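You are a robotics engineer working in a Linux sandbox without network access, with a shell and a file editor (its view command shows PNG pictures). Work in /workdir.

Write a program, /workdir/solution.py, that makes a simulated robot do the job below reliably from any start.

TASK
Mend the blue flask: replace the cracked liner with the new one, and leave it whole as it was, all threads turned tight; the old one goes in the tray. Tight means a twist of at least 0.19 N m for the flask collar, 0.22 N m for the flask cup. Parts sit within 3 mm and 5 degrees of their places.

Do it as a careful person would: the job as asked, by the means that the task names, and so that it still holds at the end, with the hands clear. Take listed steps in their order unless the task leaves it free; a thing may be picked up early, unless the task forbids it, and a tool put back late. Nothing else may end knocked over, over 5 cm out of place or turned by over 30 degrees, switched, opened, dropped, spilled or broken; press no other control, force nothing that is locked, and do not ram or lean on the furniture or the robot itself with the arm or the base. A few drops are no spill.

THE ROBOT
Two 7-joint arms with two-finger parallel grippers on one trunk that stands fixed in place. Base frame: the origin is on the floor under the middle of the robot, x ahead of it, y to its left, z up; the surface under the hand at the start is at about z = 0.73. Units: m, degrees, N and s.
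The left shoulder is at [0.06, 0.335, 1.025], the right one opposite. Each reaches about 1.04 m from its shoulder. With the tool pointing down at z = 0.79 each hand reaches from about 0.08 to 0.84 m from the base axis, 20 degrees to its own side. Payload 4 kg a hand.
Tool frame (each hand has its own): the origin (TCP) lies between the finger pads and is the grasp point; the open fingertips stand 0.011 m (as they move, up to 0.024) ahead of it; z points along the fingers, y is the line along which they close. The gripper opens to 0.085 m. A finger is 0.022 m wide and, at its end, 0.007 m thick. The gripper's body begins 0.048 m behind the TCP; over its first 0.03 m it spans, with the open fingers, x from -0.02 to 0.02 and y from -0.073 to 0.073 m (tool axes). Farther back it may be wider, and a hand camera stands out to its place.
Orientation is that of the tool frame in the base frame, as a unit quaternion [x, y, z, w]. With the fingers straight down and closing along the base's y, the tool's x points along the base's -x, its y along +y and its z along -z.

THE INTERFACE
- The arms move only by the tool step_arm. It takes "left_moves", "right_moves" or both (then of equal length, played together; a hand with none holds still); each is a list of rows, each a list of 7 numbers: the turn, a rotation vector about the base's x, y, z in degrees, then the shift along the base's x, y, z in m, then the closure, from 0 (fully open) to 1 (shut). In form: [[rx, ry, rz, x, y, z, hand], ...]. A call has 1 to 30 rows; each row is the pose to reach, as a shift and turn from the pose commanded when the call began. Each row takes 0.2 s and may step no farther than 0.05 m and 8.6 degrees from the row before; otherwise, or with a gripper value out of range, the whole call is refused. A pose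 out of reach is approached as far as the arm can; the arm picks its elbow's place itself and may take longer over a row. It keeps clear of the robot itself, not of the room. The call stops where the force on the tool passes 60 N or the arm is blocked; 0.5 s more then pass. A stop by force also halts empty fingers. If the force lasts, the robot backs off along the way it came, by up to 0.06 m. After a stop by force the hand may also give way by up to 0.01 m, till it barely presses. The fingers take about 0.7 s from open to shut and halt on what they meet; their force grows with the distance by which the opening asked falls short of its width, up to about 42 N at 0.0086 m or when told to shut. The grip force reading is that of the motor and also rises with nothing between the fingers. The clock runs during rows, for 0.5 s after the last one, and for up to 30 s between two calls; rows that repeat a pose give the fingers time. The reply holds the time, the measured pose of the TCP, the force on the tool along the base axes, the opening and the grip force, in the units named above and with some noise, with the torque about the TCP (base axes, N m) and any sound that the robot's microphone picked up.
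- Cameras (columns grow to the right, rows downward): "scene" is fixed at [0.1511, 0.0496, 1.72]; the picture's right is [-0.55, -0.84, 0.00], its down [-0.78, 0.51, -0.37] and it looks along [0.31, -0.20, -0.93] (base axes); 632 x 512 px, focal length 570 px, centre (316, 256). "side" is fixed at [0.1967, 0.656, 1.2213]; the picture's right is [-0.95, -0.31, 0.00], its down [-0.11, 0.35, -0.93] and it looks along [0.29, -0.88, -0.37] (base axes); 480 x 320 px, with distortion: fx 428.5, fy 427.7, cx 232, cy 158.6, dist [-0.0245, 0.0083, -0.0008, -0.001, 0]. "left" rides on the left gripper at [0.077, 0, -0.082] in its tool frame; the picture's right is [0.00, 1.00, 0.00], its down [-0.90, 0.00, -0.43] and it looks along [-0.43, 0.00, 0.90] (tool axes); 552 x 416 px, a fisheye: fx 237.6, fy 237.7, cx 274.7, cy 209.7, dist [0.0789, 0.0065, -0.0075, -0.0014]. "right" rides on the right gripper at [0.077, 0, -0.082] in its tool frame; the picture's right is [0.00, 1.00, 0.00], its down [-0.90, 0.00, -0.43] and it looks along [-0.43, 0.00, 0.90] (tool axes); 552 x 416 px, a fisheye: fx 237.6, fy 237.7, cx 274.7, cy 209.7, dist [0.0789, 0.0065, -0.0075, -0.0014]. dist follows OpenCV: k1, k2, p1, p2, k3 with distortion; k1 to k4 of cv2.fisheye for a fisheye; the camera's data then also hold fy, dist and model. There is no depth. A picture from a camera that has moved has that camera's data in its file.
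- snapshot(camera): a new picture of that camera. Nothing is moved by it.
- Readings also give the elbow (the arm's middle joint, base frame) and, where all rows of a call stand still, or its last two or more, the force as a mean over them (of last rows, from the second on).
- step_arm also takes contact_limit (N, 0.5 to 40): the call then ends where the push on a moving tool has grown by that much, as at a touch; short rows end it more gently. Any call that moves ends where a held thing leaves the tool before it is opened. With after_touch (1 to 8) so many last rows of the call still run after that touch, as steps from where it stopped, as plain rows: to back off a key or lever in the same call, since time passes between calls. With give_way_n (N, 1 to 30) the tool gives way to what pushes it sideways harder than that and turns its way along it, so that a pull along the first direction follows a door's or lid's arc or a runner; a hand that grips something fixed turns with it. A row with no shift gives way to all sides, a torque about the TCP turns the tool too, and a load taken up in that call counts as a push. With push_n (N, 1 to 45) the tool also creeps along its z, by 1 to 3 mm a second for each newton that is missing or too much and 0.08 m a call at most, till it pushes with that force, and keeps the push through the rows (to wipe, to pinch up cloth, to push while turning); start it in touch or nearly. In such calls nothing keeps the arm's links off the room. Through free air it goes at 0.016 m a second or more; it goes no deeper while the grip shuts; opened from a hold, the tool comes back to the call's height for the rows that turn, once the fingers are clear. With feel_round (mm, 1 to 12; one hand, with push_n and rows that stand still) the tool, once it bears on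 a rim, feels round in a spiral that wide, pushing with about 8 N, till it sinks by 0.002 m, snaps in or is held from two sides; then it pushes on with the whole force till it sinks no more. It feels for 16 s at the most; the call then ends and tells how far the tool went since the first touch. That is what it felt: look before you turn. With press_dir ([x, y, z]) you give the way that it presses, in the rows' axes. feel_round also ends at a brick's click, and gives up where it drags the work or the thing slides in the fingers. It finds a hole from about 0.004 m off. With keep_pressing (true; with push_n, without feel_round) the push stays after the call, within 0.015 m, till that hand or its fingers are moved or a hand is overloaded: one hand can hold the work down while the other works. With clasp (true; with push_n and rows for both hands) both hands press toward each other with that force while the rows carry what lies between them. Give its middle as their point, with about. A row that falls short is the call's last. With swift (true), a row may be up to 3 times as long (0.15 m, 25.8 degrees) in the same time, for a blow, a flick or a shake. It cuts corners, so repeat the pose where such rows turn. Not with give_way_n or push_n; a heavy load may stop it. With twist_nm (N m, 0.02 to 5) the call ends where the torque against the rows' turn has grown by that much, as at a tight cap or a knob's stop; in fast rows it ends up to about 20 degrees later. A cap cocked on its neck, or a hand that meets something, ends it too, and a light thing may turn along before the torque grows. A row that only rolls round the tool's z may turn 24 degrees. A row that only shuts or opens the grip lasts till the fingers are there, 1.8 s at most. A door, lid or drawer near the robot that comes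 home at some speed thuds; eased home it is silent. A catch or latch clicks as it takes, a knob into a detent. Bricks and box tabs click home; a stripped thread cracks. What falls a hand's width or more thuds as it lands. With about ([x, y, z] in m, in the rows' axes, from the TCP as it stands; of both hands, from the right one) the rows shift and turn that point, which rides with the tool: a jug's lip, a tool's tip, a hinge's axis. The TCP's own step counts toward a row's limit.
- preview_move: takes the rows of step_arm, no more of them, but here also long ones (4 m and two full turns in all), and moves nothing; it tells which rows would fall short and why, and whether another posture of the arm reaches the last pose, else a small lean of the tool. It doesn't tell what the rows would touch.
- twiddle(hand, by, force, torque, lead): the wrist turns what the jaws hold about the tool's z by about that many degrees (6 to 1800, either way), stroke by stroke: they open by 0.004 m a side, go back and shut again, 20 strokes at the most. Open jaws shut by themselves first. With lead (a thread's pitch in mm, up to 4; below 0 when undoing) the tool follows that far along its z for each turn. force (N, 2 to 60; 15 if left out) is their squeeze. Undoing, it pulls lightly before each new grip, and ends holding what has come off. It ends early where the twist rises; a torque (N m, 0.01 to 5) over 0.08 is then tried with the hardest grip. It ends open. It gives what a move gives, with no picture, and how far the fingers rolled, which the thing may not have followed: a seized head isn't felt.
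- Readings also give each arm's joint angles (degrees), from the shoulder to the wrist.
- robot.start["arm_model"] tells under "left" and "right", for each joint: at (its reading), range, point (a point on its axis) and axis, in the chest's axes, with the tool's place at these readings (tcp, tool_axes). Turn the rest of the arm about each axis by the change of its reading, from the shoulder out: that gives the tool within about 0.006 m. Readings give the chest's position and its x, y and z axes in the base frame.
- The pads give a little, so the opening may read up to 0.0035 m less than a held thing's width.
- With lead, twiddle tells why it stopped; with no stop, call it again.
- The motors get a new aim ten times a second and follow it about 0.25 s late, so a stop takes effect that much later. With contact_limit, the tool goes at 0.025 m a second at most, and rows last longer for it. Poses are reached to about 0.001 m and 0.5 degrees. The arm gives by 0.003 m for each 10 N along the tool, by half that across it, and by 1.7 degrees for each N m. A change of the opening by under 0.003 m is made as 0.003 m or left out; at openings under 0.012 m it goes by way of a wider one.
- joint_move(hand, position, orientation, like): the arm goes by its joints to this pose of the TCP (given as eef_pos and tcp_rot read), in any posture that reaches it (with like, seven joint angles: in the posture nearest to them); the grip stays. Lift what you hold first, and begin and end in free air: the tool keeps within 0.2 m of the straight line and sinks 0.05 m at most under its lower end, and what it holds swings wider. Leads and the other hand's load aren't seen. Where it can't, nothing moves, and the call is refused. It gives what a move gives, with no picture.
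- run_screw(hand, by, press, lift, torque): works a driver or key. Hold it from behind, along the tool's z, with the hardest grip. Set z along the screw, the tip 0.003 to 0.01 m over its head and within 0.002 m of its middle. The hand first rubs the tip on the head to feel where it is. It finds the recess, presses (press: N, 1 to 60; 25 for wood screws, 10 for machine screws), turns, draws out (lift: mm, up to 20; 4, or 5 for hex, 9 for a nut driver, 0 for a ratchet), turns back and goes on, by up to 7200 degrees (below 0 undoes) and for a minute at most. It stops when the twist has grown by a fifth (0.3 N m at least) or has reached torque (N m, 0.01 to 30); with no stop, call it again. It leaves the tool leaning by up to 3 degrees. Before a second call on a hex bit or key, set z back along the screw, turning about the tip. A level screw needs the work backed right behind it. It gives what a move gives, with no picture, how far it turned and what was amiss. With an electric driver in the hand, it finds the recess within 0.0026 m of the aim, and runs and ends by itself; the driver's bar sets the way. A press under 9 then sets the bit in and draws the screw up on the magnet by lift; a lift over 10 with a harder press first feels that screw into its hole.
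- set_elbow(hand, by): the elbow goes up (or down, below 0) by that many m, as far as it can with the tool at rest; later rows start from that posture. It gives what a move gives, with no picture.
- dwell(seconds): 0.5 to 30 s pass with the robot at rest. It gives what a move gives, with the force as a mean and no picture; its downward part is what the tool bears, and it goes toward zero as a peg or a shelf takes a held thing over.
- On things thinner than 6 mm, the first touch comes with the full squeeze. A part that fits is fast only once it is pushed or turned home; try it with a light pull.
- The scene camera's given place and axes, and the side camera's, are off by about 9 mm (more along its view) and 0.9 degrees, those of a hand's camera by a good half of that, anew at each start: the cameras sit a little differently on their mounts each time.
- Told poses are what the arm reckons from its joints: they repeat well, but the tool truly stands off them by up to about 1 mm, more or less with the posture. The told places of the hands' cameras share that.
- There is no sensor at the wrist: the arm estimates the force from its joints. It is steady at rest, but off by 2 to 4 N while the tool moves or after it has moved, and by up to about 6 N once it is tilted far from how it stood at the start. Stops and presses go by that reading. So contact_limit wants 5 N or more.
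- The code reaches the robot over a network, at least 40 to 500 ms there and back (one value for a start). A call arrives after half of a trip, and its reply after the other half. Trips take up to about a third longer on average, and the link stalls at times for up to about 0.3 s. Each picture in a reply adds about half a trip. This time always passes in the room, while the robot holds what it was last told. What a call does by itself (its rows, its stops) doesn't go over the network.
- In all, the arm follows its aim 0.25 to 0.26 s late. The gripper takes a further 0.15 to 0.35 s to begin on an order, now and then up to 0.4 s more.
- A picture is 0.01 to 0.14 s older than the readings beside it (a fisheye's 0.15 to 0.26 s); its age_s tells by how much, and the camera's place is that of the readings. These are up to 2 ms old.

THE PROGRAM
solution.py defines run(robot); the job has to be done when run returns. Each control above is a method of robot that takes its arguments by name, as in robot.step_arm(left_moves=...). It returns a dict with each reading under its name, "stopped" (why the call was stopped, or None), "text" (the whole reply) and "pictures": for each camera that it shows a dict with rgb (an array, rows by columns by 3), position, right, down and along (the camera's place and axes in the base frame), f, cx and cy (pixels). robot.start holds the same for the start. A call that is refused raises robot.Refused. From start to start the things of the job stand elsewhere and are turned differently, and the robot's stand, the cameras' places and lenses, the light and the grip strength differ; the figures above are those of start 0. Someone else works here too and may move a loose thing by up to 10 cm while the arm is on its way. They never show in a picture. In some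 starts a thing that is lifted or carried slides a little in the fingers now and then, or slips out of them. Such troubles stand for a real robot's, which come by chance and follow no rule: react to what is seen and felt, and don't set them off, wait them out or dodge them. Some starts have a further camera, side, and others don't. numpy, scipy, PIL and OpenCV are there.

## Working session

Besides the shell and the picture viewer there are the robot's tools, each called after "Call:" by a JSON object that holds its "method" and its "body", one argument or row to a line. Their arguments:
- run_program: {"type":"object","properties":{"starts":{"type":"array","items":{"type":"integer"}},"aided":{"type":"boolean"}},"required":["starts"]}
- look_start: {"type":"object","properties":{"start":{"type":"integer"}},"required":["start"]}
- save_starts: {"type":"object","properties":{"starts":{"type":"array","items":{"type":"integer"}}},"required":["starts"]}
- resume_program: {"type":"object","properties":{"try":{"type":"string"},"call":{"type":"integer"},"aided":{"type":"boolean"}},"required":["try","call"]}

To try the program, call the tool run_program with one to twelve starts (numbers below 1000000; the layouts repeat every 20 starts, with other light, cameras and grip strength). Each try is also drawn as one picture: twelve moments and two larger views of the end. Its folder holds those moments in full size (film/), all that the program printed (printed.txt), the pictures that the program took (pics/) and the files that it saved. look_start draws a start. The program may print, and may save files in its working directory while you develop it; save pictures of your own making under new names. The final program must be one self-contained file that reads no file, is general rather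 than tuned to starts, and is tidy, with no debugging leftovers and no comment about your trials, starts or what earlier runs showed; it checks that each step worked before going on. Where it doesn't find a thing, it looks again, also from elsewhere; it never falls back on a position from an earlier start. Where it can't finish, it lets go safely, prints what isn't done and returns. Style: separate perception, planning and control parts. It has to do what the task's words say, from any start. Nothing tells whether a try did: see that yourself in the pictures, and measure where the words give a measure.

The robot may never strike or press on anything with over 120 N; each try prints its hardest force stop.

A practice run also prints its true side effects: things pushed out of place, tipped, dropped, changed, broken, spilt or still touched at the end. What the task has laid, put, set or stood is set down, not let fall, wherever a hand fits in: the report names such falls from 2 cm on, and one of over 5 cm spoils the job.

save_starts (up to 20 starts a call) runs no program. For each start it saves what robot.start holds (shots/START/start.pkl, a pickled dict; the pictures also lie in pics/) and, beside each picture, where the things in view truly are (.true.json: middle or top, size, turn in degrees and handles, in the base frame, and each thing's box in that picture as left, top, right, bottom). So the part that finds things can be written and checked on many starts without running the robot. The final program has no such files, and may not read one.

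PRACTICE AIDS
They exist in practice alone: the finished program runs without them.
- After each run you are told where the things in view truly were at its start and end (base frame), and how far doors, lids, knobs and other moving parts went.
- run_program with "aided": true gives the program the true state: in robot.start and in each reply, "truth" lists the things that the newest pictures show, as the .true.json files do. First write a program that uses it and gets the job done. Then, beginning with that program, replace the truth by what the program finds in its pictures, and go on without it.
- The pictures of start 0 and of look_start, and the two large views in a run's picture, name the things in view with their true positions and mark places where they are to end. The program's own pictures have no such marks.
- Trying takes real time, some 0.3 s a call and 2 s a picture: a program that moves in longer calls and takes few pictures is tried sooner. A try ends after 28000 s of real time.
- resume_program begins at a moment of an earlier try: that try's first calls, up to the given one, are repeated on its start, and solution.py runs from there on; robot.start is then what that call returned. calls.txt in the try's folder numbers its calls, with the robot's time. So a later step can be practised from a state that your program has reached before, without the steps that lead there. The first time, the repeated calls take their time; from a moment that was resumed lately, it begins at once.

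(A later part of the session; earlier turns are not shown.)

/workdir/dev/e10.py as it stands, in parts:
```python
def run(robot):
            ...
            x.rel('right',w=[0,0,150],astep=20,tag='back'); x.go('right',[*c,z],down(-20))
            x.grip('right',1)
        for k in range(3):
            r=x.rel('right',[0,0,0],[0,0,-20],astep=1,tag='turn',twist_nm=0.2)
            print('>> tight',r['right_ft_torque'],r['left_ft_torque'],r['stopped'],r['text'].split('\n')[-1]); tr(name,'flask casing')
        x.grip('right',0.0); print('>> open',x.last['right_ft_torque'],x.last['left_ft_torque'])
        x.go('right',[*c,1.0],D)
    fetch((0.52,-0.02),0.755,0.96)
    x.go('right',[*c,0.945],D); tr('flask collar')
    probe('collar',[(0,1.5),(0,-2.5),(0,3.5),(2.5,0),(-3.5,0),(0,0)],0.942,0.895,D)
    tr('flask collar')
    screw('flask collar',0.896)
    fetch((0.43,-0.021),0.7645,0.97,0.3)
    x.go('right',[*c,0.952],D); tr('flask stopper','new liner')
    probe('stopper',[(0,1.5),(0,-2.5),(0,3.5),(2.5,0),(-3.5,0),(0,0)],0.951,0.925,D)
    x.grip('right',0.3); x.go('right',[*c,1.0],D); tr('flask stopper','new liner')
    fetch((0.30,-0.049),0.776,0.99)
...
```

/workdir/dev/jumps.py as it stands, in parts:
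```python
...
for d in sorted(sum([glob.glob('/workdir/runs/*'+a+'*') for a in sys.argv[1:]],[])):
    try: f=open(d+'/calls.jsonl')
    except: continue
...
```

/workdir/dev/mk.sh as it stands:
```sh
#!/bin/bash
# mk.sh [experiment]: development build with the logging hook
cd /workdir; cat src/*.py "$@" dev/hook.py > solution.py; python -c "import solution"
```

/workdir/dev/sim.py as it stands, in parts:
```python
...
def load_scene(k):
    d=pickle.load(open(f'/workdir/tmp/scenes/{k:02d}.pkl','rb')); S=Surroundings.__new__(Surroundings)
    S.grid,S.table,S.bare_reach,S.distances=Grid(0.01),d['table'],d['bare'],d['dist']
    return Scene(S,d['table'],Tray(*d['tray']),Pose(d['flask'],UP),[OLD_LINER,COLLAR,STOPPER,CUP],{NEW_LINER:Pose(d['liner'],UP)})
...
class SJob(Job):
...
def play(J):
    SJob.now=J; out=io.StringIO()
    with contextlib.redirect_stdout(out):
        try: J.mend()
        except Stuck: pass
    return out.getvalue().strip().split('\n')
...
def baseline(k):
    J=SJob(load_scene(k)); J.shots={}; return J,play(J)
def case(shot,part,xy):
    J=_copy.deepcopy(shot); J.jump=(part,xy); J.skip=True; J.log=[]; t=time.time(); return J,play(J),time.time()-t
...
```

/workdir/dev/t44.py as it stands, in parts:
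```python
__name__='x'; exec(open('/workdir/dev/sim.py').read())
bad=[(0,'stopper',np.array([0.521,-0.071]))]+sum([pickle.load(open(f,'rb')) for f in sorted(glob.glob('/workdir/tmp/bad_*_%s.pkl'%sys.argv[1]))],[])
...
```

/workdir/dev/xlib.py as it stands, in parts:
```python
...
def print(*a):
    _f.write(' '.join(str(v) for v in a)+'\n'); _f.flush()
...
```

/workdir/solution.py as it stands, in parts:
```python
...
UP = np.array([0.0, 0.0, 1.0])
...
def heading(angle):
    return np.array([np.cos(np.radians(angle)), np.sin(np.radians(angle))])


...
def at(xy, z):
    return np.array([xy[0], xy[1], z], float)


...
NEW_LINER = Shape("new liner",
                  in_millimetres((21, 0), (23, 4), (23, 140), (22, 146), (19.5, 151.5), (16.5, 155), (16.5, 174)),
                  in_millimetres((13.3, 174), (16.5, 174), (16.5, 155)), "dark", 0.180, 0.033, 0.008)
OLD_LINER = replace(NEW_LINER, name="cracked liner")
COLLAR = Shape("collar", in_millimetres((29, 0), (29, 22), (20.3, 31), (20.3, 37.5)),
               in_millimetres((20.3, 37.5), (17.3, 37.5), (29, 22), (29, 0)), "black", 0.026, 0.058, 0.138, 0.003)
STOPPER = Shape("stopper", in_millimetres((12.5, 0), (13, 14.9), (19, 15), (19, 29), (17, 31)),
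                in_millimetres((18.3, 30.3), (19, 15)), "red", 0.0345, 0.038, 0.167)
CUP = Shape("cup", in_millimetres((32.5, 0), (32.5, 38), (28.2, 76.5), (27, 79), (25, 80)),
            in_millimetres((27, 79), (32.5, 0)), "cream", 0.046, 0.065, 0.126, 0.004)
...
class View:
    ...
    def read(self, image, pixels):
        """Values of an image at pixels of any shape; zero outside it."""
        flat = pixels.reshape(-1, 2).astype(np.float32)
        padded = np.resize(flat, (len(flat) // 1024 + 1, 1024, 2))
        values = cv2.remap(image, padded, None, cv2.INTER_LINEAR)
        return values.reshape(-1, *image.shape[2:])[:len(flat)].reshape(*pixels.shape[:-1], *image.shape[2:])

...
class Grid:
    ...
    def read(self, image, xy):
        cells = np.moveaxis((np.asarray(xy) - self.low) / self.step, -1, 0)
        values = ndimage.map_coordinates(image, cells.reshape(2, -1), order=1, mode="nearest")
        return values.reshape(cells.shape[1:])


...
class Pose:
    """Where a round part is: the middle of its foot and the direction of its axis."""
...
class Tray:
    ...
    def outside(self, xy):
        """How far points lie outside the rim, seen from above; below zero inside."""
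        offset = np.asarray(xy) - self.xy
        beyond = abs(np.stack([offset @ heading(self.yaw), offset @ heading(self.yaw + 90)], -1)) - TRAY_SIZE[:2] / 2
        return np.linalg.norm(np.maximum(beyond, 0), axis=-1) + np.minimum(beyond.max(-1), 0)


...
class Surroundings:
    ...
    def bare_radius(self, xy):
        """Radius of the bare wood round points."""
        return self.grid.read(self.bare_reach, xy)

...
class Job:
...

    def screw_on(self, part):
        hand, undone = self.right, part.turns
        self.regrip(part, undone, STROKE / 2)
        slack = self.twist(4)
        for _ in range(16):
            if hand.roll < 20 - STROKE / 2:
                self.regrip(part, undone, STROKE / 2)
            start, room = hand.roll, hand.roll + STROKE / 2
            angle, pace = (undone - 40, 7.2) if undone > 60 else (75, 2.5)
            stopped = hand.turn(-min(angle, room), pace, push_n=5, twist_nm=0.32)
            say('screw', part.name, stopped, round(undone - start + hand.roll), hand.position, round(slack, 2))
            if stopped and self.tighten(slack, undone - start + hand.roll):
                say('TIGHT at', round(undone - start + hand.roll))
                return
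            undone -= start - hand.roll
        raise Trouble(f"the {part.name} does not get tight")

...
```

View /workdir/runs/041_start1000/film.png

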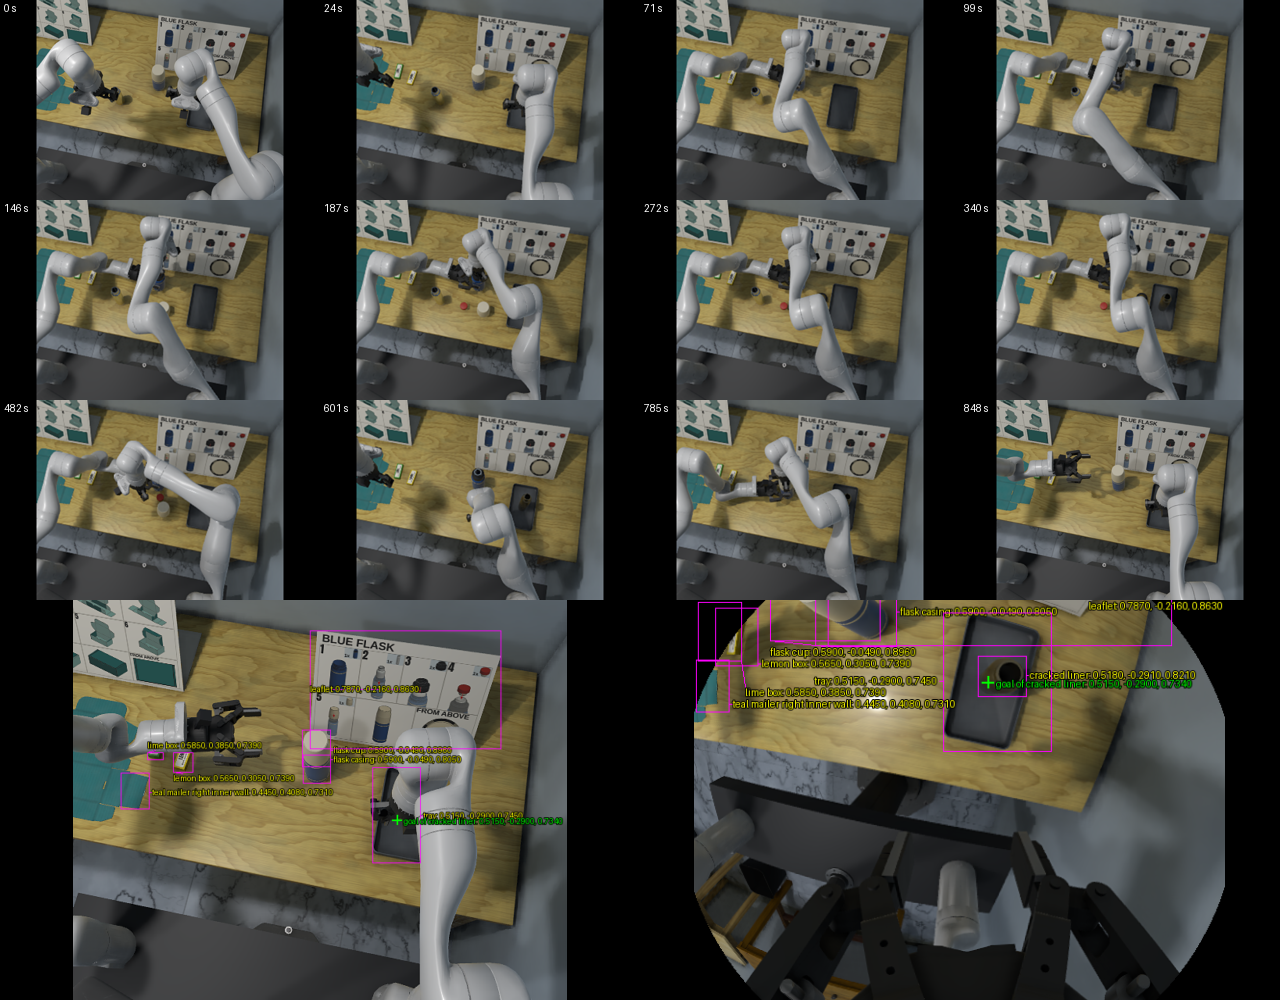

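```bash
cd /workdir && export OMP_NUM_THREADS=1 OPENBLAS_NUM_THREADS=1; cp tmp/final_v2.py solution.py; tail -1 tmp/c.txt | cut -c1-400; cat > dev/sim2.py <<'E'
__name__='x'; exec(open('/workdir/dev/sim.py').read())
K=int(sys.argv[2]); C=collections.Counter(); bad=[]
def perturb(sc,what,rng):
    for _ in range(300):
        s=replace(sc,loose=dict(sc.loose),fitted=list(sc.fitted)); d=rng.uniform(0.04,0.1)*heading(rng.uniform(0,360))
        if what=='flask': s.flask=Pose(s.flask.foot+at(d,0),UP)
        if what=='liner': s.loose[NEW_LINER]=Pose(s.loose[NEW_LINER].foot+at(d,0),UP)
        if what=='tray': s.tray=Tray(s.tray.xy+d,s.tray.yaw)
        f,l=s.flask.xy,s.loose[NEW_LINER].xy
        if np.linalg.norm(f-l)<0.066 or s.tray.outside(f)<0.043 or s.tray.outside(l)<0.033: continue
        if s.surroundings.bare_radius(f)<0.04 or s.surroundings.bare_radius(l)<0.03: continue
        cs=[s.tray.xy+a*0.115*heading(s.tray.yaw)+b*0.065*heading(s.tray.yaw+90) for a in(-1,1) for b in(-1,1)]
        if what=='tray' and min(s.surroundings.bare_radius(c) for c in cs)<0.005: continue
        return s
for k in eval(sys.argv[1]):
    rng=np.random.default_rng(k); sc=load_scene(k)
    for what in('flask','liner','tray'):
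        for i in range(K):
            s=perturb(sc,what,rng)
            if s is None: break
            desc=f'flask {s.flask.xy} liner {s.loose[NEW_LINER].xy} tray {s.tray.xy} {s.tray.yaw}'; keep=_copy.deepcopy(s)
            J=SJob(s); out=play(J); kind='FAIL' if not out[-1].startswith('Done') else 'astray' if any('stays' in o for o in out) else 'ok' if len(out)==1 else 'replan'
            C[what,kind]+=1
            if kind in('FAIL','astray'): print(k,what,kind,desc,[o[9:50] for o in out[:2]],flush=True); bad.append((k,keep.flask.foot,keep.loose[NEW_LINER].foot,keep.tray.xy))
    J,_=baseline(k)
    for part in (COLLAR,STOPPER,CUP):
        shot=J.shots[part]; s=shot.scene; n=0
        for _ in range(400):
            xy=s.loose[part].xy+rng.uniform(0.04,0.10)*heading(rng.uniform(0,360))
            if s.tray.outside(xy)>-part.radius-0.01 or np.linalg.norm(xy-s.loose[OLD_LINER].xy)<part.radius+0.03: continue
            S,out,t=case(shot,part,xy); ok=out[-1].startswith('Done'); C['in tray',ok]+=1; n+=1
            if not ok: print(k,'in tray',part.name,xy,'%.3f'%s.tray.outside(xy),np.linalg.norm(xy-s.loose[OLD_LINER].xy),flush=True)
            if n==2: break
print(sorted(C.items(),key=str)); pickle.dump(bad,open(f'/workdir/tmp/bad2_{eval(sys.argv[1])[0]}.pkl','wb'))
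E
time (timeout 575 python dev/sim2.py 'range(0,10)' 10 > tmp/a.txt 2>&1 & timeout 575 python dev/sim2.py 'range(10,20)' 10 > tmp/b.txt 2>&1; wait); cat tmp/a.txt tmp/b.txt | cut -c1-250
```

```text
[(('collar', 'direct'), 2213), (('collar', 'replan'), 187), (('cup', 'direct'), 2392), (('cup', 'replan'), 8), (('new liner', 'direct'), 2390), (('new liner', 'replan'), 10), (('stopper', 'direct'), 2211), (('stopper', 'replan'), 189)]
1 in tray stopper [ 0.388 -0.064] -0.033 0.08135845821857707
4 in tray stopper [ 0.52  -0.114] -0.031 0.0884211379611524
9 in tray collar [ 0.589 -0.165] -0.039 0.07656507625390845
[(('flask', 'ok'), 100), (('in tray', False), 3), (('in tray', True), 4), (('liner', 'ok'), 100), (('tray', 'ok'), 100)]
11 in tray collar [ 0.586 -0.209] -0.046 0.07077894158445362
14 in tray stopper [0.286 0.117] -0.032 0.08424778116139008
18 in tray collar [ 0.585 -0.207] -0.048 0.06927619427603232
18 in tray collar [ 0.589 -0.215] -0.040 0.07556311743053327
[(('flask', 'ok'), 100), (('in tray', False), 4), (('in tray', True), 6), (('liner', 'ok'), 100), (('tray', 'ok'), 100)]
real	4m59.357s
user	9m19.622s
sys	0m0.196s
```

```bash
cd /workdir && python dev/final.py && cp solution.py tmp/final_v3.py && bash dev/mk.sh
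```

```text
1825 lines
```

Call:
{"method": "run_program", "body": {
  "starts": [1007,2001,2002,2004,2006,2008,2010,2012,2013,2015,2016,2017],
  "aided": true
}}

```text
start 1007: the program ran to its end; ended at 667 s after 340 calls; force stops 0; side effects: none; picture: runs/042_start1007/film.png
truly, at the start (base frame, m): flask casing middle [0.494, 0.02, 0.805], turned -11.0 degrees; new liner middle [0.4, 0.175, 0.817], turned -158.0 degrees; flask cup middle [0.494, 0.02, 0.896], turned -11.0 degrees; tray top [0.415, -0.19, 0.734], turned -90.0 degrees; tray middle [0.415, -0.19, 0.745], turned -90.0 degrees
truly, at the end (base frame, m): flask casing middle [0.493, 0.022, 0.805], turned -23.0 degrees; new liner middle [0.493, 0.022, 0.825], turned 61.0 degrees; flask cup middle [0.493, 0.022, 0.896], turned 73.0 degrees; cracked liner middle [0.417, -0.192, 0.821], turned 60.0 degrees; tray top [0.415, -0.19, 0.734], turned -90.0 degrees; leaflet middle [0.716, 0.073, 0.863], turned -91.0 degrees; tray middle [0.415, -0.19, 0.745], turned -90.0 degrees; lemon box middle [0.465, 0.405, 0.739], turned -4.0 degrees; lime box middle [0.485, 0.485, 0.739], turned 3.0 degrees
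truly, parts that move: teal mailer right inner wall turns from 90 (shut) to 0 (open) degrees: -0 at the start, -0 to -0 on the way, -0 at the end; teal mailer right wall top turns from 90 (shut) to 0 (open) degrees: -0 at the start, -0 to -0 on the way, -0 at the end; teal mailer right outer wall turns from 90 (shut) to 0 (open) degrees: -0 at the start, -0 to -0 on the way, -0 at the end; teal mailer right back ear turns from 90 (shut) to 0 (open) degrees: 0 at the start, 0 to 0 on the way, 0 at the end
Done: the flask is mended and the cracked liner is in the tray.

start 2001: the program ran to its end; ended at 591 s after 311 calls; force stops 0; side effects: none; picture: runs/042_start2001/film.png
truly, at the start (base frame, m): flask casing middle [0.311, 0.143, 0.805], turned -142.0 degrees; new liner middle [0.428, 0.115, 0.817], turned -56.0 degrees; flask cup middle [0.311, 0.143, 0.896], turned -142.0 degrees; tray top [0.464, -0.04, 0.734], turned 83.0 degrees; lemon box middle [0.465, 0.405, 0.739], turned -4.0 degrees; tray middle [0.464, -0.04, 0.745], turned 83.0 degrees; lime box middle [0.485, 0.485, 0.739], turned 3.0 degrees; teal mailer right inner wall middle [0.345, 0.508, 0.731], turned to -0.0 degrees (shut 90.0, open 0.0); teal mailer right wall top middle [0.345, 0.535, 0.731], turned to -0.0 degrees (shut 90.0, open 0.0); teal mailer right back ear middle [0.417, 0.569, 0.731], turned to 0.0 degrees (shut 90.0, open 0.0); teal mailer right outer wall middle [0.345, 0.562, 0.731], turned to -0.0 degrees (shut 90.0, open 0.0)
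truly, at the end (base frame, m): flask casing middle [0.312, 0.143, 0.805], turned -144.0 degrees; new liner middle [0.312, 0.143, 0.825], turned -164.0 degrees; flask cup middle [0.312, 0.143, 0.896], turned -54.0 degrees; cracked liner middle [0.465, -0.04, 0.821], turned -77.0 degrees; tray top [0.464, -0.04, 0.734], turned 83.0 degrees; lemon box middle [0.465, 0.405, 0.739], turned -4.0 degrees; teal mailer right inner wall middle [0.345, 0.508, 0.731], turned to -0.0 degrees (shut 90.0, open 0.0); teal mailer right wall top middle [0.345, 0.535, 0.731], turned to -0.0 degrees (shut 90.0, open 0.0); lime box middle [0.485, 0.485, 0.739], turned 3.0 degrees; teal mailer right outer wall middle [0.345, 0.562, 0.731], turned to -0.0 degrees (shut 90.0, open 0.0); teal mailer right front ear middle [0.272, 0.569, 0.731], turned to -0.0 degrees (shut 90.0, open 0.0); tray middle [0.464, -0.04, 0.745], turned 83.0 degrees
truly, parts that move: teal mailer right inner wall turns from 90 (shut) to 0 (open) degrees: -0 at the start, -0 to -0 on the way, -0 at the end; teal mailer right wall top turns from 90 (shut) to 0 (open) degrees: -0 at the start, -0 to -0 on the way, -0 at the end; teal mailer right back ear turns from 90 (shut) to 0 (open) degrees: 0 at the start, 0 to 0 on the way, 0 at the end; teal mailer right outer wall turns from 90 (shut) to 0 (open) degrees: -0 at the start, -0 to -0 on the way, -0 at the end; teal mailer right front ear turns from 90 (shut) to 0 (open) degrees: -0 at the start, -0 to -0 on the way, -0 at the end; teal mailer front wall turns from 90 (shut) to 0 (open) degrees: 0 at the start, 0 to 0 on the way, 0 at the end
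Done: the flask is mended and the cracked liner is in the tray.

start 2002: the program ran to its end; ended at 821 s after 380 calls; force stops 0; side effects: none; picture: runs/042_start2002/film.png
truly, at the start (base frame, m): flask casing middle [0.514, 0.096, 0.805], turned -117.0 degrees; new liner middle [0.464, 0.196, 0.817], turned -163.0 degrees; flask cup middle [0.514, 0.096, 0.896], turned -117.0 degrees; tray top [0.415, -0.19, 0.734], turned -90.0 degrees; tray middle [0.415, -0.19, 0.745], turned -90.0 degrees
truly, at the end (base frame, m): flask casing middle [0.514, 0.097, 0.805], turned -116.0 degrees; new liner middle [0.514, 0.097, 0.825], turned 42.0 degrees; flask cup middle [0.514, 0.097, 0.896], turned -25.0 degrees; cracked liner middle [0.417, -0.191, 0.821], turned -51.0 degrees; tray top [0.415, -0.19, 0.734], turned -90.0 degrees; lemon box middle [0.465, 0.405, 0.739], turned -4.0 degrees; leaflet middle [0.75, 0.125, 0.863], turned -96.0 degrees; tray middle [0.415, -0.19, 0.745], turned -90.0 degrees; lime box middle [0.485, 0.485, 0.739], turned 3.0 degrees; teal mailer right inner wall middle [0.345, 0.508, 0.731], turned to -0.0 degrees (shut 90.0, open 0.0); teal mailer right wall top middle [0.345, 0.535, 0.731], turned to -0.0 degrees (shut 90.0, open 0.0); teal mailer right back ear middle [0.417, 0.569, 0.731], turned to 0.0 degrees (shut 90.0, open 0.0); teal mailer right lid wing middle [0.493, 0.577, 0.731], turned to 0.0 degrees (shut 90.0, open 0.0)
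truly, parts that move: teal mailer right inner wall turns from 90 (shut) to 0 (open) degrees: -0 at the start, -0 to -0 on the way, -0 at the end; teal mailer right wall top turns from 90 (shut) to 0 (open) degrees: -0 at the start, -0 to -0 on the way, -0 at the end; teal mailer right back ear turns from 90 (shut) to 0 (open) degrees: 0 at the start, 0 to 0 on the way, 0 at the end; teal mailer right lid wing turns from 90 (shut) to 0 (open) degrees: 0 at the start, 0 to 0 on the way, 0 at the end; teal mailer right outer wall turns from 90 (shut) to 0 (open) degrees: -0 at the start, -0 to -0 on the way, -0 at the end; teal mailer right front ear turns from 90 (shut) to 0 (open) degrees: -0 at the start, -0 to -0 on the way, -0 at the end
Done: the flask is mended and the cracked liner is in the tray.

start 2004: the program ran to its end; ended at 801 s after 374 calls; force stops 0; side effects: none; picture: runs/042_start2004/film.png
truly, at the start (base frame, m): flask casing middle [0.604, 0.167, 0.805], turned -80.0 degrees; new liner middle [0.696, 0.273, 0.817], turned -92.0 degrees; flask cup middle [0.604, 0.167, 0.896], turned -80.0 degrees; tray top [0.477, -0.038, 0.734], turned -168.0 degrees; tray middle [0.477, -0.038, 0.745], turned -168.0 degrees
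truly, at the end (base frame, m): flask casing middle [0.604, 0.165, 0.805], turned -90.0 degrees; new liner middle [0.604, 0.165, 0.825], turned 101.0 degrees; flask cup middle [0.604, 0.165, 0.896], turned 5.0 degrees; cracked liner middle [0.477, -0.038, 0.821], turned -4.0 degrees; tray top [0.477, -0.038, 0.734], turned -168.0 degrees; lemon box middle [0.565, 0.405, 0.739], turned -4.0 degrees; lime box middle [0.585, 0.485, 0.739], turned 3.0 degrees; teal mailer right inner wall middle [0.445, 0.508, 0.731], turned to -0.0 degrees (shut 90.0, open 0.0); teal mailer right wall top middle [0.445, 0.535, 0.731], turned to -0.0 degrees (shut 90.0, open 0.0); teal mailer right back ear middle [0.517, 0.569, 0.731], turned to 0.0 degrees (shut 90.0, open 0.0); teal mailer right lid wing middle [0.593, 0.577, 0.731], turned to 0.0 degrees (shut 90.0, open 0.0); teal mailer right outer wall middle [0.445, 0.562, 0.731], turned to -0.0 degrees (shut 90.0, open 0.0); tray middle [0.477, -0.038, 0.745], turned -168.0 degrees; teal mailer right front ear middle [0.373, 0.569, 0.731], turned to -0.0 degrees (shut 90.0, open 0.0)
truly, parts that move: teal mailer right inner wall turns from 90 (shut) to 0 (open) degrees: -0 at the start, -0 to -0 on the way, -0 at the end; teal mailer right wall top turns from 90 (shut) to 0 (open) degrees: -0 at the start, -0 to -0 on the way, -0 at the end; teal mailer right lid wing turns from 90 (shut) to 0 (open) degrees: 0 at the start, 0 to 0 on the way, 0 at the end; teal mailer right back ear turns from 90 (shut) to 0 (open) degrees: 0 at the start, 0 to 0 on the way, 0 at the end; teal mailer right outer wall turns from 90 (shut) to 0 (open) degrees: -0 at the start, -0 to -0 on the way, -0 at the end; teal mailer tuck flap turns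 from 90 (shut) to 0 (open) degrees: -0 at the start, -0 to -0 on the way, -0 at the end; teal mailer lid turns from 90 (shut) to 0 (open) degrees: -0 at the start, -0 to -0 on the way, -0 at the end; teal mailer right front ear turns from 90 (shut) to 0 (open) degrees: -0 at the start, -0 to -0 on the way, -0 at the end
Done: the flask is mended and the cracked liner is in the tray.

start 2006: the program ran to its end; ended at 668 s after 377 calls; force stops 0; side effects: none; picture: runs/042_start2006/film.png
truly, at the start (base frame, m): flask casing middle [0.438, 0.033, 0.805], turned -127.0 degrees; new liner middle [0.569, 0.217, 0.817], turned -35.0 degrees; flask cup middle [0.438, 0.033, 0.896], turned -127.0 degrees; tray top [0.565, -0.24, 0.734], turned -90.0 degrees; tray middle [0.565, -0.24, 0.745], turned -90.0 degrees
truly, at the end (base frame, m): flask casing middle [0.436, 0.034, 0.805], turned -134.0 degrees; new liner middle [0.437, 0.034, 0.825], turned -144.0 degrees; flask cup middle [0.436, 0.034, 0.896], turned -41.0 degrees; cracked liner middle [0.566, -0.238, 0.821], turned -75.0 degrees; tray top [0.565, -0.24, 0.734], turned -90.0 degrees; lemon box middle [0.615, 0.355, 0.739], turned -4.0 degrees; tray middle [0.565, -0.24, 0.745], turned -90.0 degrees; teal mailer right inner wall middle [0.495, 0.458, 0.731], turned to -0.0 degrees (shut 90.0, open 0.0); teal mailer right wall top middle [0.495, 0.485, 0.731], turned to -0.0 degrees (shut 90.0, open 0.0); lime box middle [0.635, 0.435, 0.739], turned 3.0 degrees
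truly, parts that move: teal mailer right inner wall turns from 90 (shut) to 0 (open) degrees: -0 at the start, -0 to -0 on the way, -0 at the end; teal mailer right wall top turns from 90 (shut) to 0 (open) degrees: -0 at the start, -0 to -0 on the way, -0 at the end; teal mailer right outer wall turns from 90 (shut) to 0 (open) degrees: -0 at the start, -0 to -0 on the way, -0 at the end; teal mailer right back ear turns from 90 (shut) to 0 (open) degrees: 0 at the start, 0 to 0 on the way, 0 at the end; teal mailer right front ear turns from 90 (shut) to 0 (open) degrees: -0 at the start, -0 to -0 on the way, -0 at the end; teal mailer right lid wing turns from 90 (shut) to 0 (open) degrees: 0 at the start, 0 to 0 on the way, 0 at the end; teal mailer back wall turns from 90 (shut) to 0 (open) degrees: -0 at the start, -0 to -0 on the way, -0 at the end
Done: the flask is mended and the cracked liner is in the tray.

start 2008: the program ran to its end; ended at 615 s after 339 calls; force stops 0; side effects: none; picture: runs/042_start2008/film.png
truly, at the start (base frame, m): flask casing middle [0.36, 0.012, 0.805], turned -123.0 degrees; new liner middle [0.416, 0.187, 0.817], turned 169.0 degrees; flask cup middle [0.36, 0.012, 0.896], turned -123.0 degrees; tray top [0.415, -0.19, 0.734], turned -90.0 degrees; lemon box middle [0.465, 0.405, 0.739], turned -4.0 degrees
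truly, at the end (base frame, m): flask casing middle [0.358, 0.012, 0.805], turned -121.0 degrees; new liner middle [0.357, 0.012, 0.825], turned 54.0 degrees; flask cup middle [0.358, 0.012, 0.896], turned -37.0 degrees; cracked liner middle [0.417, -0.191, 0.821], turned -55.0 degrees; tray top [0.415, -0.19, 0.734], turned -90.0 degrees; tray middle [0.415, -0.19, 0.745], turned -90.0 degrees; lemon box middle [0.465, 0.405, 0.739], turned -4.0 degrees; lime box middle [0.485, 0.485, 0.739], turned 3.0 degrees
truly, parts that move: teal mailer right inner wall turns from 90 (shut) to 0 (open) degrees: -0 at the start, -0 to -0 on the way, -0 at the end; teal mailer right wall top turns from 90 (shut) to 0 (open) degrees: -0 at the start, -0 to -0 on the way, -0 at the end; teal mailer right outer wall turns from 90 (shut) to 0 (open) degrees: -0 at the start, -0 to -0 on the way, -0 at the end; teal mailer right back ear turns from 90 (shut) to 0 (open) degrees: 0 at the start, 0 to 0 on the way, 0 at the end; teal mailer right lid wing turns from 90 (shut) to 0 (open) degrees: 0 at the start, 0 to 0 on the way, 0 at the end; teal mailer right front ear turns from 90 (shut) to 0 (open) degrees: -0 at the start, -0 to -0 on the way, -0 at the end
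Done: the flask is mended and the cracked liner is in the tray.

start 2010: the program ran to its end; ended at 654 s after 341 calls; force stops 0; side effects: none; picture: runs/042_start2010/film.png
truly, at the start (base frame, m): flask casing middle [0.385, 0.064, 0.805], turned -71.0 degrees; new liner middle [0.482, 0.164, 0.817], turned -47.0 degrees; flask cup middle [0.385, 0.064, 0.896], turned -71.0 degrees; tray top [0.468, -0.137, 0.734], turned -27.0 degrees
truly, at the end (base frame, m): flask casing middle [0.385, 0.064, 0.805], turned -69.0 degrees; new liner middle [0.386, 0.064, 0.825], turned 167.0 degrees; flask cup middle [0.385, 0.064, 0.896], turned 19.0 degrees; cracked liner middle [0.469, -0.138, 0.821], turned -5.0 degrees; lemon box middle [0.465, 0.305, 0.739], turned -4.0 degrees; lime box middle [0.485, 0.385, 0.739], turned 3.0 degrees; teal mailer right inner wall middle [0.345, 0.408, 0.731], turned to -0.0 degrees (shut 90.0, open 0.0); teal mailer right wall top middle [0.345, 0.435, 0.731], turned to -0.0 degrees (shut 90.0, open 0.0); teal mailer right outer wall middle [0.345, 0.462, 0.731], turned to -0.0 degrees (shut 90.0, open 0.0); tray middle [0.468, -0.137, 0.745], turned -27.0 degrees; teal mailer right back ear middle [0.417, 0.469, 0.731], turned to 0.0 degrees (shut 90.0, open 0.0); teal mailer right lid wing middle [0.493, 0.477, 0.731], turned to 0.0 degrees (shut 90.0, open 0.0); teal mailer right front ear middle [0.273, 0.469, 0.731], turned to -0.0 degrees (shut 90.0, open 0.0)
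truly, parts that move: teal mailer right inner wall turns from 90 (shut) to 0 (open) degrees: -0 at the start, -0 to -0 on the way, -0 at the end; teal mailer right wall top turns from 90 (shut) to 0 (open) degrees: -0 at the start, -0 to -0 on the way, -0 at the end; teal mailer right back ear turns from 90 (shut) to 0 (open) degrees: 0 at the start, 0 to 0 on the way, 0 at the end; teal mailer right outer wall turns from 90 (shut) to 0 (open) degrees: -0 at the start, -0 to -0 on the way, -0 at the end; teal mailer right lid wing turns from 90 (shut) to 0 (open) degrees: 0 at the start, 0 to 0 on the way, 0 at the end; teal mailer right front ear turns from 90 (shut) to 0 (open) degrees: -0 at the start, -0 to -0 on the way, -0 at the end; teal mailer lid turns from 90 (shut) to 0 (open) degrees: -0 at the start, -0 to -0 on the way, -0 at the end; teal mailer back wall turns from 90 (shut) to 0 (open) degrees: -0 at the start, -0 to -0 on the way, -0 at the end
Done: the flask is mended and the cracked liner is in the tray.

start 2012: the program ran to its end; ended at 620 s after 336 calls; force stops 0; side effects: none; picture: runs/042_start2012/film.png
truly, at the start (base frame, m): flask casing middle [0.381, 0.167, 0.805], turned -21.0 degrees; new liner middle [0.357, -0.024, 0.817], turned -121.0 degrees; flask cup middle [0.381, 0.166, 0.896], turned -21.0 degrees; tray top [0.415, -0.19, 0.734], turned -90.0 degrees; lemon box middle [0.465, 0.405, 0.739], turned -4.0 degrees; lime box middle [0.485, 0.485, 0.739], turned 3.0 degrees; tray middle [0.415, -0.19, 0.745], turned -90.0 degrees
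truly, at the end (base frame, m): flask casing middle [0.379, 0.166, 0.805], turned -23.0 degrees; new liner middle [0.38, 0.166, 0.825], turned 146.0 degrees; flask cup middle [0.379, 0.166, 0.896], turned 65.0 degrees; cracked liner middle [0.413, -0.19, 0.821], turned 35.0 degrees; lemon box middle [0.465, 0.405, 0.739], turned -4.0 degrees; teal mailer right inner wall middle [0.345, 0.508, 0.731], turned to -0.0 degrees (shut 90.0, open 0.0); lime box middle [0.485, 0.485, 0.739], turned 3.0 degrees; teal mailer right wall top middle [0.345, 0.535, 0.731], turned to -0.0 degrees (shut 90.0, open 0.0); tray middle [0.415, -0.19, 0.745], turned -90.0 degrees; teal mailer right outer wall middle [0.345, 0.562, 0.731], turned to -0.0 degrees (shut 90.0, open 0.0); teal mailer right back ear middle [0.417, 0.569, 0.731], turned to 0.0 degrees (shut 90.0, open 0.0); teal mailer right front ear middle [0.273, 0.569, 0.731], turned to -0.0 degrees (shut 90.0, open 0.0); teal mailer right lid wing middle [0.493, 0.577, 0.731], turned to 0.0 degrees (shut 90.0, open 0.0)
truly, parts that move: teal mailer right inner wall turns from 90 (shut) to 0 (open) degrees: -0 at the start, -0 to -0 on the way, -0 at the end; teal mailer right wall top turns from 90 (shut) to 0 (open) degrees: -0 at the start, -0 to -0 on the way, -0 at the end; teal mailer right outer wall turns from 90 (shut) to 0 (open) degrees: -0 at the start, -0 to -0 on the way, -0 at the end; teal mailer right back ear turns from 90 (shut) to 0 (open) degrees: 0 at the start, 0 to 0 on the way, 0 at the end; teal mailer right front ear turns from 90 (shut) to 0 (open) degrees: -0 at the start, -0 to -0 on the way, -0 at the end; teal mailer right lid wing turns from 90 (shut) to 0 (open) degrees: 0 at the start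, 0 to 0 on the way, 0 at the end; teal mailer back wall turns from 90 (shut) to 0 (open) degrees: -0 at the start, -0 to -0 on the way, -0 at the end; teal mailer front wall turns from 90 (shut) to 0 (open) degrees: 0 at the start, 0 to 0 on the way, 0 at the end
Done: the flask is mended and the cracked liner is in the tray.

start 2013: the program ran to its end; ended at 726 s after 373 calls; force stops 0; side effects: none; picture: runs/042_start2013/film.png
truly, at the start (base frame, m): flask casing middle [0.536, 0.073, 0.805], turned -88.0 degrees; new liner middle [0.437, 0.057, 0.817], turned 158.0 degrees; flask cup middle [0.536, 0.073, 0.896], turned -88.0 degrees; tray top [0.477, -0.08, 0.734], turned 92.0 degrees; tray middle [0.477, -0.08, 0.745], turned 92.0 degrees; lemon box middle [0.515, 0.255, 0.739], turned -4.0 degrees
truly, at the end (base frame, m): flask casing middle [0.536, 0.071, 0.805], turned -89.0 degrees; new liner middle [0.536, 0.071, 0.825], turned 44.0 degrees; flask cup middle [0.536, 0.071, 0.896], turned -1.0 degrees; cracked liner middle [0.478, -0.083, 0.821], turned -4.0 degrees; tray top [0.477, -0.08, 0.734], turned 92.0 degrees; lemon box middle [0.515, 0.255, 0.739], turned -4.0 degrees; lime box middle [0.535, 0.335, 0.739], turned 3.0 degrees; teal mailer right inner wall middle [0.395, 0.358, 0.731], turned to -0.0 degrees (shut 90.0, open 0.0); teal mailer right wall top middle [0.395, 0.385, 0.731], turned to -0.0 degrees (shut 90.0, open 0.0); teal mailer right back ear middle [0.467, 0.419, 0.731], turned to 0.0 degrees (shut 90.0, open 0.0); teal mailer right lid wing middle [0.543, 0.427, 0.731], turned to 0.0 degrees (shut 90.0, open 0.0); teal mailer right outer wall middle [0.395, 0.412, 0.731],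 turned to -0.0 degrees (shut 90.0, open 0.0); tray middle [0.477, -0.08, 0.745], turned 92.0 degrees; teal mailer right front ear middle [0.323, 0.419, 0.731], turned to -0.0 degrees (shut 90.0, open 0.0); teal mailer back wall middle [0.469, 0.52, 0.731], turned to -0.0 degrees (shut 90.0, open 0.0); teal mailer lid middle [0.542, 0.52, 0.731], turned to -0.0 degrees (shut 90.0, open 0.0)
truly, parts that move: teal mailer right inner wall turns from 90 (shut) to 0 (open) degrees: -0 at the start, -0 to -0 on the way, -0 at the end; teal mailer right wall top turns from 90 (shut) to 0 (open) degrees: -0 at the start, -0 to -0 on the way, -0 at the end; teal mailer right outer wall turns from 90 (shut) to 0 (open) degrees: -0 at the start, -0 to -0 on the way, -0 at the end; teal mailer right back ear turns from 90 (shut) to 0 (open) degrees: 0 at the start, 0 to 0 on the way, 0 at the end; teal mailer right front ear turns from 90 (shut) to 0 (open) degrees: -0 at the start, -0 to -0 on the way, -0 at the end; teal mailer right lid wing turns from 90 (shut) to 0 (open) degrees: 0 at the start, 0 to 0 on the way, 0 at the end; teal mailer lid turns from 90 (shut) to 0 (open) degrees: -0 at the start, -0 to -0 on the way, -0 at the end; teal mailer back wall turns from 90 (shut) to 0 (open) degrees: -0 at the start, -0 to -0 on the way, -0 at the end
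Done: the flask is mended and the cracked liner is in the tray.

start 2015: the program ran to its end; ended at 684 s after 356 calls; force stops 0; side effects: none; picture: runs/042_start2015/film.png
truly, at the start (base frame, m): flask casing middle [0.373, -0.029, 0.805], turned -73.0 degrees; new liner middle [0.544, 0.205, 0.817], turned -100.0 degrees; flask cup middle [0.373, -0.029, 0.896], turned -73.0 degrees; tray top [0.415, -0.19, 0.734], turned -90.0 degrees; tray middle [0.415, -0.19, 0.745], turned -90.0 degrees
truly, at the end (base frame, m): flask casing middle [0.372, -0.029, 0.805], turned -78.0 degrees; new liner middle [0.372, -0.029, 0.825], turned 131.0 degrees; flask cup middle [0.372, -0.029, 0.896], turned 21.0 degrees; cracked liner middle [0.418, -0.192, 0.821], turned -6.0 degrees; tray top [0.415, -0.19, 0.734], turned -90.0 degrees; tray middle [0.415, -0.19, 0.745], turned -90.0 degrees; lemon box middle [0.465, 0.405, 0.739], turned -4.0 degrees; leaflet middle [0.705, -0.101, 0.863], turned -92.0 degrees
truly, parts that move: teal mailer right inner wall turns from 90 (shut) to 0 (open) degrees: -0 at the start, -0 to -0 on the way, -0 at the end; teal mailer right wall top turns from 90 (shut) to 0 (open) degrees: -0 at the start, -0 to -0 on the way, -0 at the end; teal mailer right lid wing turns from 90 (shut) to 0 (open) degrees: 0 at the start, 0 to 0 on the way, 0 at the end; teal mailer right back ear turns from 90 (shut) to 0 (open) degrees: 0 at the start, 0 to 0 on the way, 0 at the end; teal mailer right outer wall turns from 90 (shut) to 0 (open) degrees: -0 at the start, -0 to -0 on the way, -0 at the end
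Done: the flask is mended and the cracked liner is in the tray.

start 2016: the program ran to its end; ended at 605 s after 348 calls; force stops 0; side effects: none; picture: runs/042_start2016/film.png
truly, at the start (base frame, m): flask casing middle [0.351, -0.033, 0.805], turned -20.0 degrees; new liner middle [0.466, 0.005, 0.817], turned -112.0 degrees; flask cup middle [0.351, -0.033, 0.896], turned -20.0 degrees; tray top [0.415, -0.24, 0.734], turned -90.0 degrees; tray middle [0.415, -0.24, 0.745], turned -90.0 degrees
truly, at the end (base frame, m): flask casing middle [0.35, -0.032, 0.805], turned -20.0 degrees; new liner middle [0.351, -0.033, 0.825], turned 151.0 degrees; flask cup middle [0.35, -0.032, 0.896], turned 94.0 degrees; cracked liner middle [0.414, -0.243, 0.821], turned 38.0 degrees; tray top [0.415, -0.24, 0.734], turned -90.0 degrees; tray middle [0.415, -0.24, 0.745], turned -90.0 degrees; lemon box middle [0.465, 0.355, 0.739], turned -4.0 degrees; leaflet middle [0.711, 0.015, 0.863], turned -107.0 degrees; lime box middle [0.485, 0.435, 0.739], turned 3.0 degrees
truly, parts that move: teal mailer right inner wall turns from 90 (shut) to 0 (open) degrees: -0 at the start, -0 to -0 on the way, -0 at the end; teal mailer right lid wing turns from 90 (shut) to 0 (open) degrees: 0 at the start, 0 to 0 on the way, 0 at the end; teal mailer right back ear turns from 90 (shut) to 0 (open) degrees: 0 at the start, 0 to 0 on the way, 0 at the end; teal mailer right wall top turns from 90 (shut) to 0 (open) degrees: -0 at the start, -0 to -0 on the way, -0 at the end; teal mailer right outer wall turns from 90 (shut) to 0 (open) degrees: -0 at the start, -0 to -0 on the way, -0 at the end; teal mailer right front ear turns from 90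 (shut) to 0 (open) degrees: -0 at the start, -0 to -0 on the way, -0 at the end
Done: the flask is mended and the cracked liner is in the tray.

start 2017: the program ran to its end; ended at 626 s after 354 calls; force stops 0; side effects: none; picture: runs/042_start2017/film.png
truly, at the start (base frame, m): flask casing middle [0.594, 0.086, 0.805], turned -73.0 degrees; new liner middle [0.478, 0.119, 0.817], turned 102.0 degrees; flask cup middle [0.594, 0.086, 0.896], turned -73.0 degrees; tray top [0.515, -0.19, 0.734], turned -90.0 degrees; tray middle [0.515, -0.19, 0.745], turned -90.0 degrees
truly, at the end (base frame, m): flask casing middle [0.595, 0.085, 0.805], turned -80.0 degrees; new liner middle [0.595, 0.086, 0.825], turned 73.0 degrees; flask cup middle [0.595, 0.085, 0.896], turned 6.0 degrees; cracked liner middle [0.518, -0.193, 0.821], turned 6.0 degrees; tray top [0.515, -0.19, 0.734], turned -90.0 degrees; lemon box middle [0.565, 0.405, 0.739], turned -4.0 degrees; leaflet middle [0.844, -0.02, 0.863], turned -82.0 degrees; lime box middle [0.585, 0.485, 0.739], turned 3.0 degrees; tray middle [0.515, -0.19, 0.745], turned -90.0 degrees; teal mailer right inner wall middle [0.445, 0.508, 0.731], turned to -0.0 degrees (shut 90.0, open 0.0)
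truly, parts that move: teal mailer right inner wall turns from 90 (shut) to 0 (open) degrees: -0 at the start, -0 to -0 on the way, -0 at the end; teal mailer right wall top turns from 90 (shut) to 0 (open) degrees: -0 at the start, -0 to -0 on the way, -0 at the end; teal mailer right lid wing turns from 90 (shut) to 0 (open) degrees: 0 at the start, 0 to 0 on the way, 0 at the end; teal mailer right front ear turns from 90 (shut) to 0 (open) degrees: -0 at the start, -0 to -0 on the way, -0 at the end
Done: the flask is mended and the cracked liner is in the tray.
```

```bash
cd /workdir && cp tmp/final_v3.py solution.py; cat > dev/margins.py <<'E'
# margins.py PREFIX...: how near each check came to its threshold
import sys,glob,json,re,collections,numpy as np
D=collections.defaultdict(list); num=lambda t:[float(v) for v in re.findall(r'-?\d+\.?\d*(?:e-?\d+)?',re.sub(r'np\.(float|int)\d+','',t))]
for d in sorted(sum([glob.glob('/workdir/runs/'+a+'*') for a in sys.argv[1:]],[])):
    r=d.split('/')[-1].replace('_start','_'); seen=0; T={}; acc={}; prev={}; stack=[]
    for l in open(d+'/calls.jsonl'):
        c=json.loads(l)
        if c['call']!='say':
            stack=c['stack']
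            for x in c['reply'].get('truth') or []:
                if 'centre' in x: T[x['name']]=x
            for p in('flask collar','flask cup'):
                if p in T and 'flask casing' in T:
                    y=T[p]['yaw']-T['flask casing']['yaw']
                    if 'screw_on' in stack and p in prev: acc[p]=acc.get(p,0)+(y-prev[p]+330)%360-330 if abs((y-prev[p]+180)%360-180)>1e-9 else acc.get(p,0)
                    prev[p]=y
            continue
        t=c['text']; k=t.split()[0]; x=num(t); tag=f"{r}:{c['n']}"
        if k=='calib': D['calib patches >200'].append((x[0],tag))
        if k=='side': D['side q >0.2'].append((x[-1],tag))
        if k=='flask': D['flask q >0.2'].append((min(x[-2:]),tag)); D['flask -diff mm >-8'].append((-1000*np.hypot(x[0]-x[2],x[1]-x[3]),tag))
        if k=='height':
            n=t.split()[1]; D[f'height q >0.3'].append((x[-1],tag)); D[f'height {n} -mm '+('on >-2.5' if 'put_on' in stack else 'off >-3.5')].append((-1000*x[2],tag))
        if k=='locate': 
            n=t.split()[1]
            if 'None' in t: print(tag,t)
            else: D[f'locate {n} q >0.2'].append((x[-1],tag))
        if k=='tray' and 'tour' in stack: D['first tray >0.35'].append((x[0],tag))
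        if k=='bare': D['-bare >-0.001'].append((-x[0],tag))
        if k=='pull': D['pull mm >8'].append((1000*x[0],tag))
        if k=='seat': D['seat -mm >-3'].append((-1000*x[0],tag))
        if k=='down': D['down -mm >-26'].append((-1000*x[2],tag))
        if k=='slide' and x[2]<0.5: print(tag,t)
        if k in('MOVED','TROUBLE','REFUSED','room'): print(tag,t[:120])
        if k=='TIGHT': D['tight at'].append((x[0],tag))
    D['collar turned'].append((acc.get('flask collar',0),r)); D['cup turned'].append((acc.get('flask cup',0),r))
for k in sorted(D):
    v=sorted(D[k]); print(f'{k:32s} n={len(v):4d} low',' '.join(f'{a:.3g}({b})' for a,b in v[:3]),f'med {v[len(v)//2][0]:.3g} max {v[-1][0]:.3g}')
E
python dev/margins.py 042 | cut -c1-200; python dev/jumps.py 042_ | cut -c1-160 | grep -v elbow
```

```text
042_1007:204 slide collar 3.0 0.0 -0.04
042_1007:244 slide casing 6.0 -1.5 0.41
042_1007:258 slide stopper 2.5 0.0 -0.07
042_2008:75 slide cup 7.0 0.0 0.35
-bare >-0.001                    n=   4 low -0(042_1007:75) -0(042_2004:146) -0(042_2008:75) med -0 max -0
calib patches >200               n=  12 low 1.39e+03(042_1007:18) 1.53e+03(042_2017:18) 1.54e+03(042_2012:18) med 1.69e+03 max 2.09e+03
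collar turned                    n=  12 low -722(042_2013) -721(042_2002) -720(042_2001) med -720 max -719
cup turned                       n=  12 low -542(042_2013) -540(042_2010) -540(042_2016) med -539 max -533
down -mm >-26                    n=  58 low -1.4(042_2006:158) -0.3(042_2010:78) -0.2(042_2010:159) med 0.1 max 0.7
first tray >0.35                 n=  12 low 0.7(042_2013:18) 0.81(042_2001:18) 0.82(042_1007:18) med 0.88 max 0.92
flask -diff mm >-8               n=  96 low -1.7(042_2006:54) -1.55(042_2001:36) -1.53(042_2006:289) med -0.566 max -0
flask q >0.2                     n=  96 low 0.31(042_2006:214) 0.33(042_2006:109) 0.33(042_2006:289) med 0.42 max 0.49
height collar -mm off >-3.5      n=  12 low -0.7(042_2017:117) -0.5(042_2008:109) -0.3(042_2016:109) med 1 max 2.5
height collar -mm on >-2.5       n=  14 low -14.1(042_2015:209) -12.7(042_2008:209) -0.4(042_2017:254) med 0.2 max 0.5
height cup -mm off >-3.5         n=  12 low -1(042_2017:63) -0.8(042_2008:54) -0.7(042_2016:54) med 0.7 max 2.5
height cup -mm on >-2.5          n=  13 low -6.4(042_2016:288) -0.7(042_2001:299) -0.5(042_2002:359) med -0.4 max -0.1
height q >0.3                    n=  51 low 0.23(042_2008:209) 0.26(042_2006:110) 0.33(042_2013:118) med 0.46 max 0.64
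locate collar q >0.2             n=  24 low 0.26(042_2006:219) 0.34(042_1007:197) 0.35(042_2017:204) med 0.45 max 0.52
locate cracked q >0.2            n=  24 low 0.3(042_2006:369) 0.3(042_2006:371) 0.33(042_1007:334) med 0.39 max 0.47
locate cup q >0.2                n=  26 low 0.29(042_2006:319) 0.36(042_2008:279) 0.36(042_2016:276) med 0.54 max 0.62
locate new q >0.2                n=  44 low 0.25(042_1007:170) 0.25(042_2015:171) 0.26(042_2010:172) med 0.37 max 0.53
locate stopper q >0.2            n=  24 low 0.33(042_2006:296) 0.41(042_2010:257) 0.44(042_1007:250) med 0.6 max 0.66
pull mm >8                       n=  56 low -0.2(042_2006:122) -0.1(042_2006:143) -0(042_2006:117) med 12.1 max 13
seat -mm >-3                     n=  50 low -8(042_2015:208) -7.4(042_2008:208) -7(042_2016:287) med -0.1 max 0.6
side q >0.2                      n=  32 low 0.31(042_2002:52) 0.31(042_2010:44) 0.33(042_2010:42) med 0.47 max 0.53
tight at                         n=  24 low -24(042_2015:341) -19(042_2016:333) -14(042_2006:362) med -6 max 1
  203 put_on/carry/bring SLIDE flask collar [ 0.    -0.001  0.004]
  326 put_on/carry/bring SLIDE flask stopper [-0.004 -0.006  0.   ]
  326 put_on/carry/bring SLIDE flask collar [-0.004 -0.006  0.   ]
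  277 put_on/pick_up/locate JUMP flask cup [ 0.519 -0.06   0.77 ] -> [0.538 0.028 0.77 ] tilt 0
  282 put_on/carry/bring SLIDE flask cup [-0.001 -0.     0.006]
```

```bash
cd /workdir && export OMP_NUM_THREADS=1 OPENBLAS_NUM_THREADS=1; python dev/margins.py 026 027 028 036 037 040_start1000 042 2>&1 | grep -E " q >" | cut -c1-170; python - <<'E'
import cv2,glob,json,numpy as np
def views(r,ns):
    L=[json.loads(l) for l in open(f'/workdir/runs/{r}/calls.jsonl')]; fs=sorted(f for f in glob.glob(f'/workdir/runs/{r}/pics/*.png') if '/000_' not in f)
    S=[c['n'] for c in L if c['call']=='snapshot']; return [cv2.putText(cv2.imread(fs[S.index(n)])[:330,110:440].copy(),f'{r[9:]}:{n}',(4,20),0,.6,(0,255,0),2) for n in ns]
t=views('042_start2006',[110,219,319])+views('042_start2013',[118])+views('042_start1007',[170])+views('042_start2015',[171])+views('042_start2010',[172])+views('042_start2017',[117])
cv2.imwrite('/workdir/tmp/m.png',np.vstack([np.hstack(t[:4]),np.hstack(t[4:])]))
E
```

```text
flask q >0.2                     n= 366 low 0.31(042_2006:214) 0.32(026_228:241) 0.33(026_221:172) med 0.41 max 0.49
height q >0.3                    n= 170 low 0.23(028_245:251) 0.23(042_2008:209) 0.26(042_2006:110) med 0.48 max 0.65
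locate collar q >0.2             n=  95 low 0.26(028_249:204) 0.26(042_2006:219) 0.29(026_221:177) med 0.45 max 0.56
locate cracked q >0.2            n=  82 low 0.29(026_221:301) 0.3(037_317:427) 0.3(042_2006:369) med 0.4 max 0.48
locate cup q >0.2                n=  90 low 0.29(042_2006:319) 0.3(026_228:342) 0.32(037_318:337) med 0.5 max 0.62
locate new q >0.2                n= 156 low 0.22(037_317:177) 0.23(027_234:291) 0.24(026_230:214) med 0.38 max 0.57
locate stopper q >0.2            n=  97 low 0.33(042_2006:296) 0.37(037_317:317) 0.4(026_221:234) med 0.58 max 0.69
side q >0.2                      n= 182 low 0.29(027_234:75) 0.3(026_225:35) 0.31(027_233:255) med 0.45 max 0.56
```

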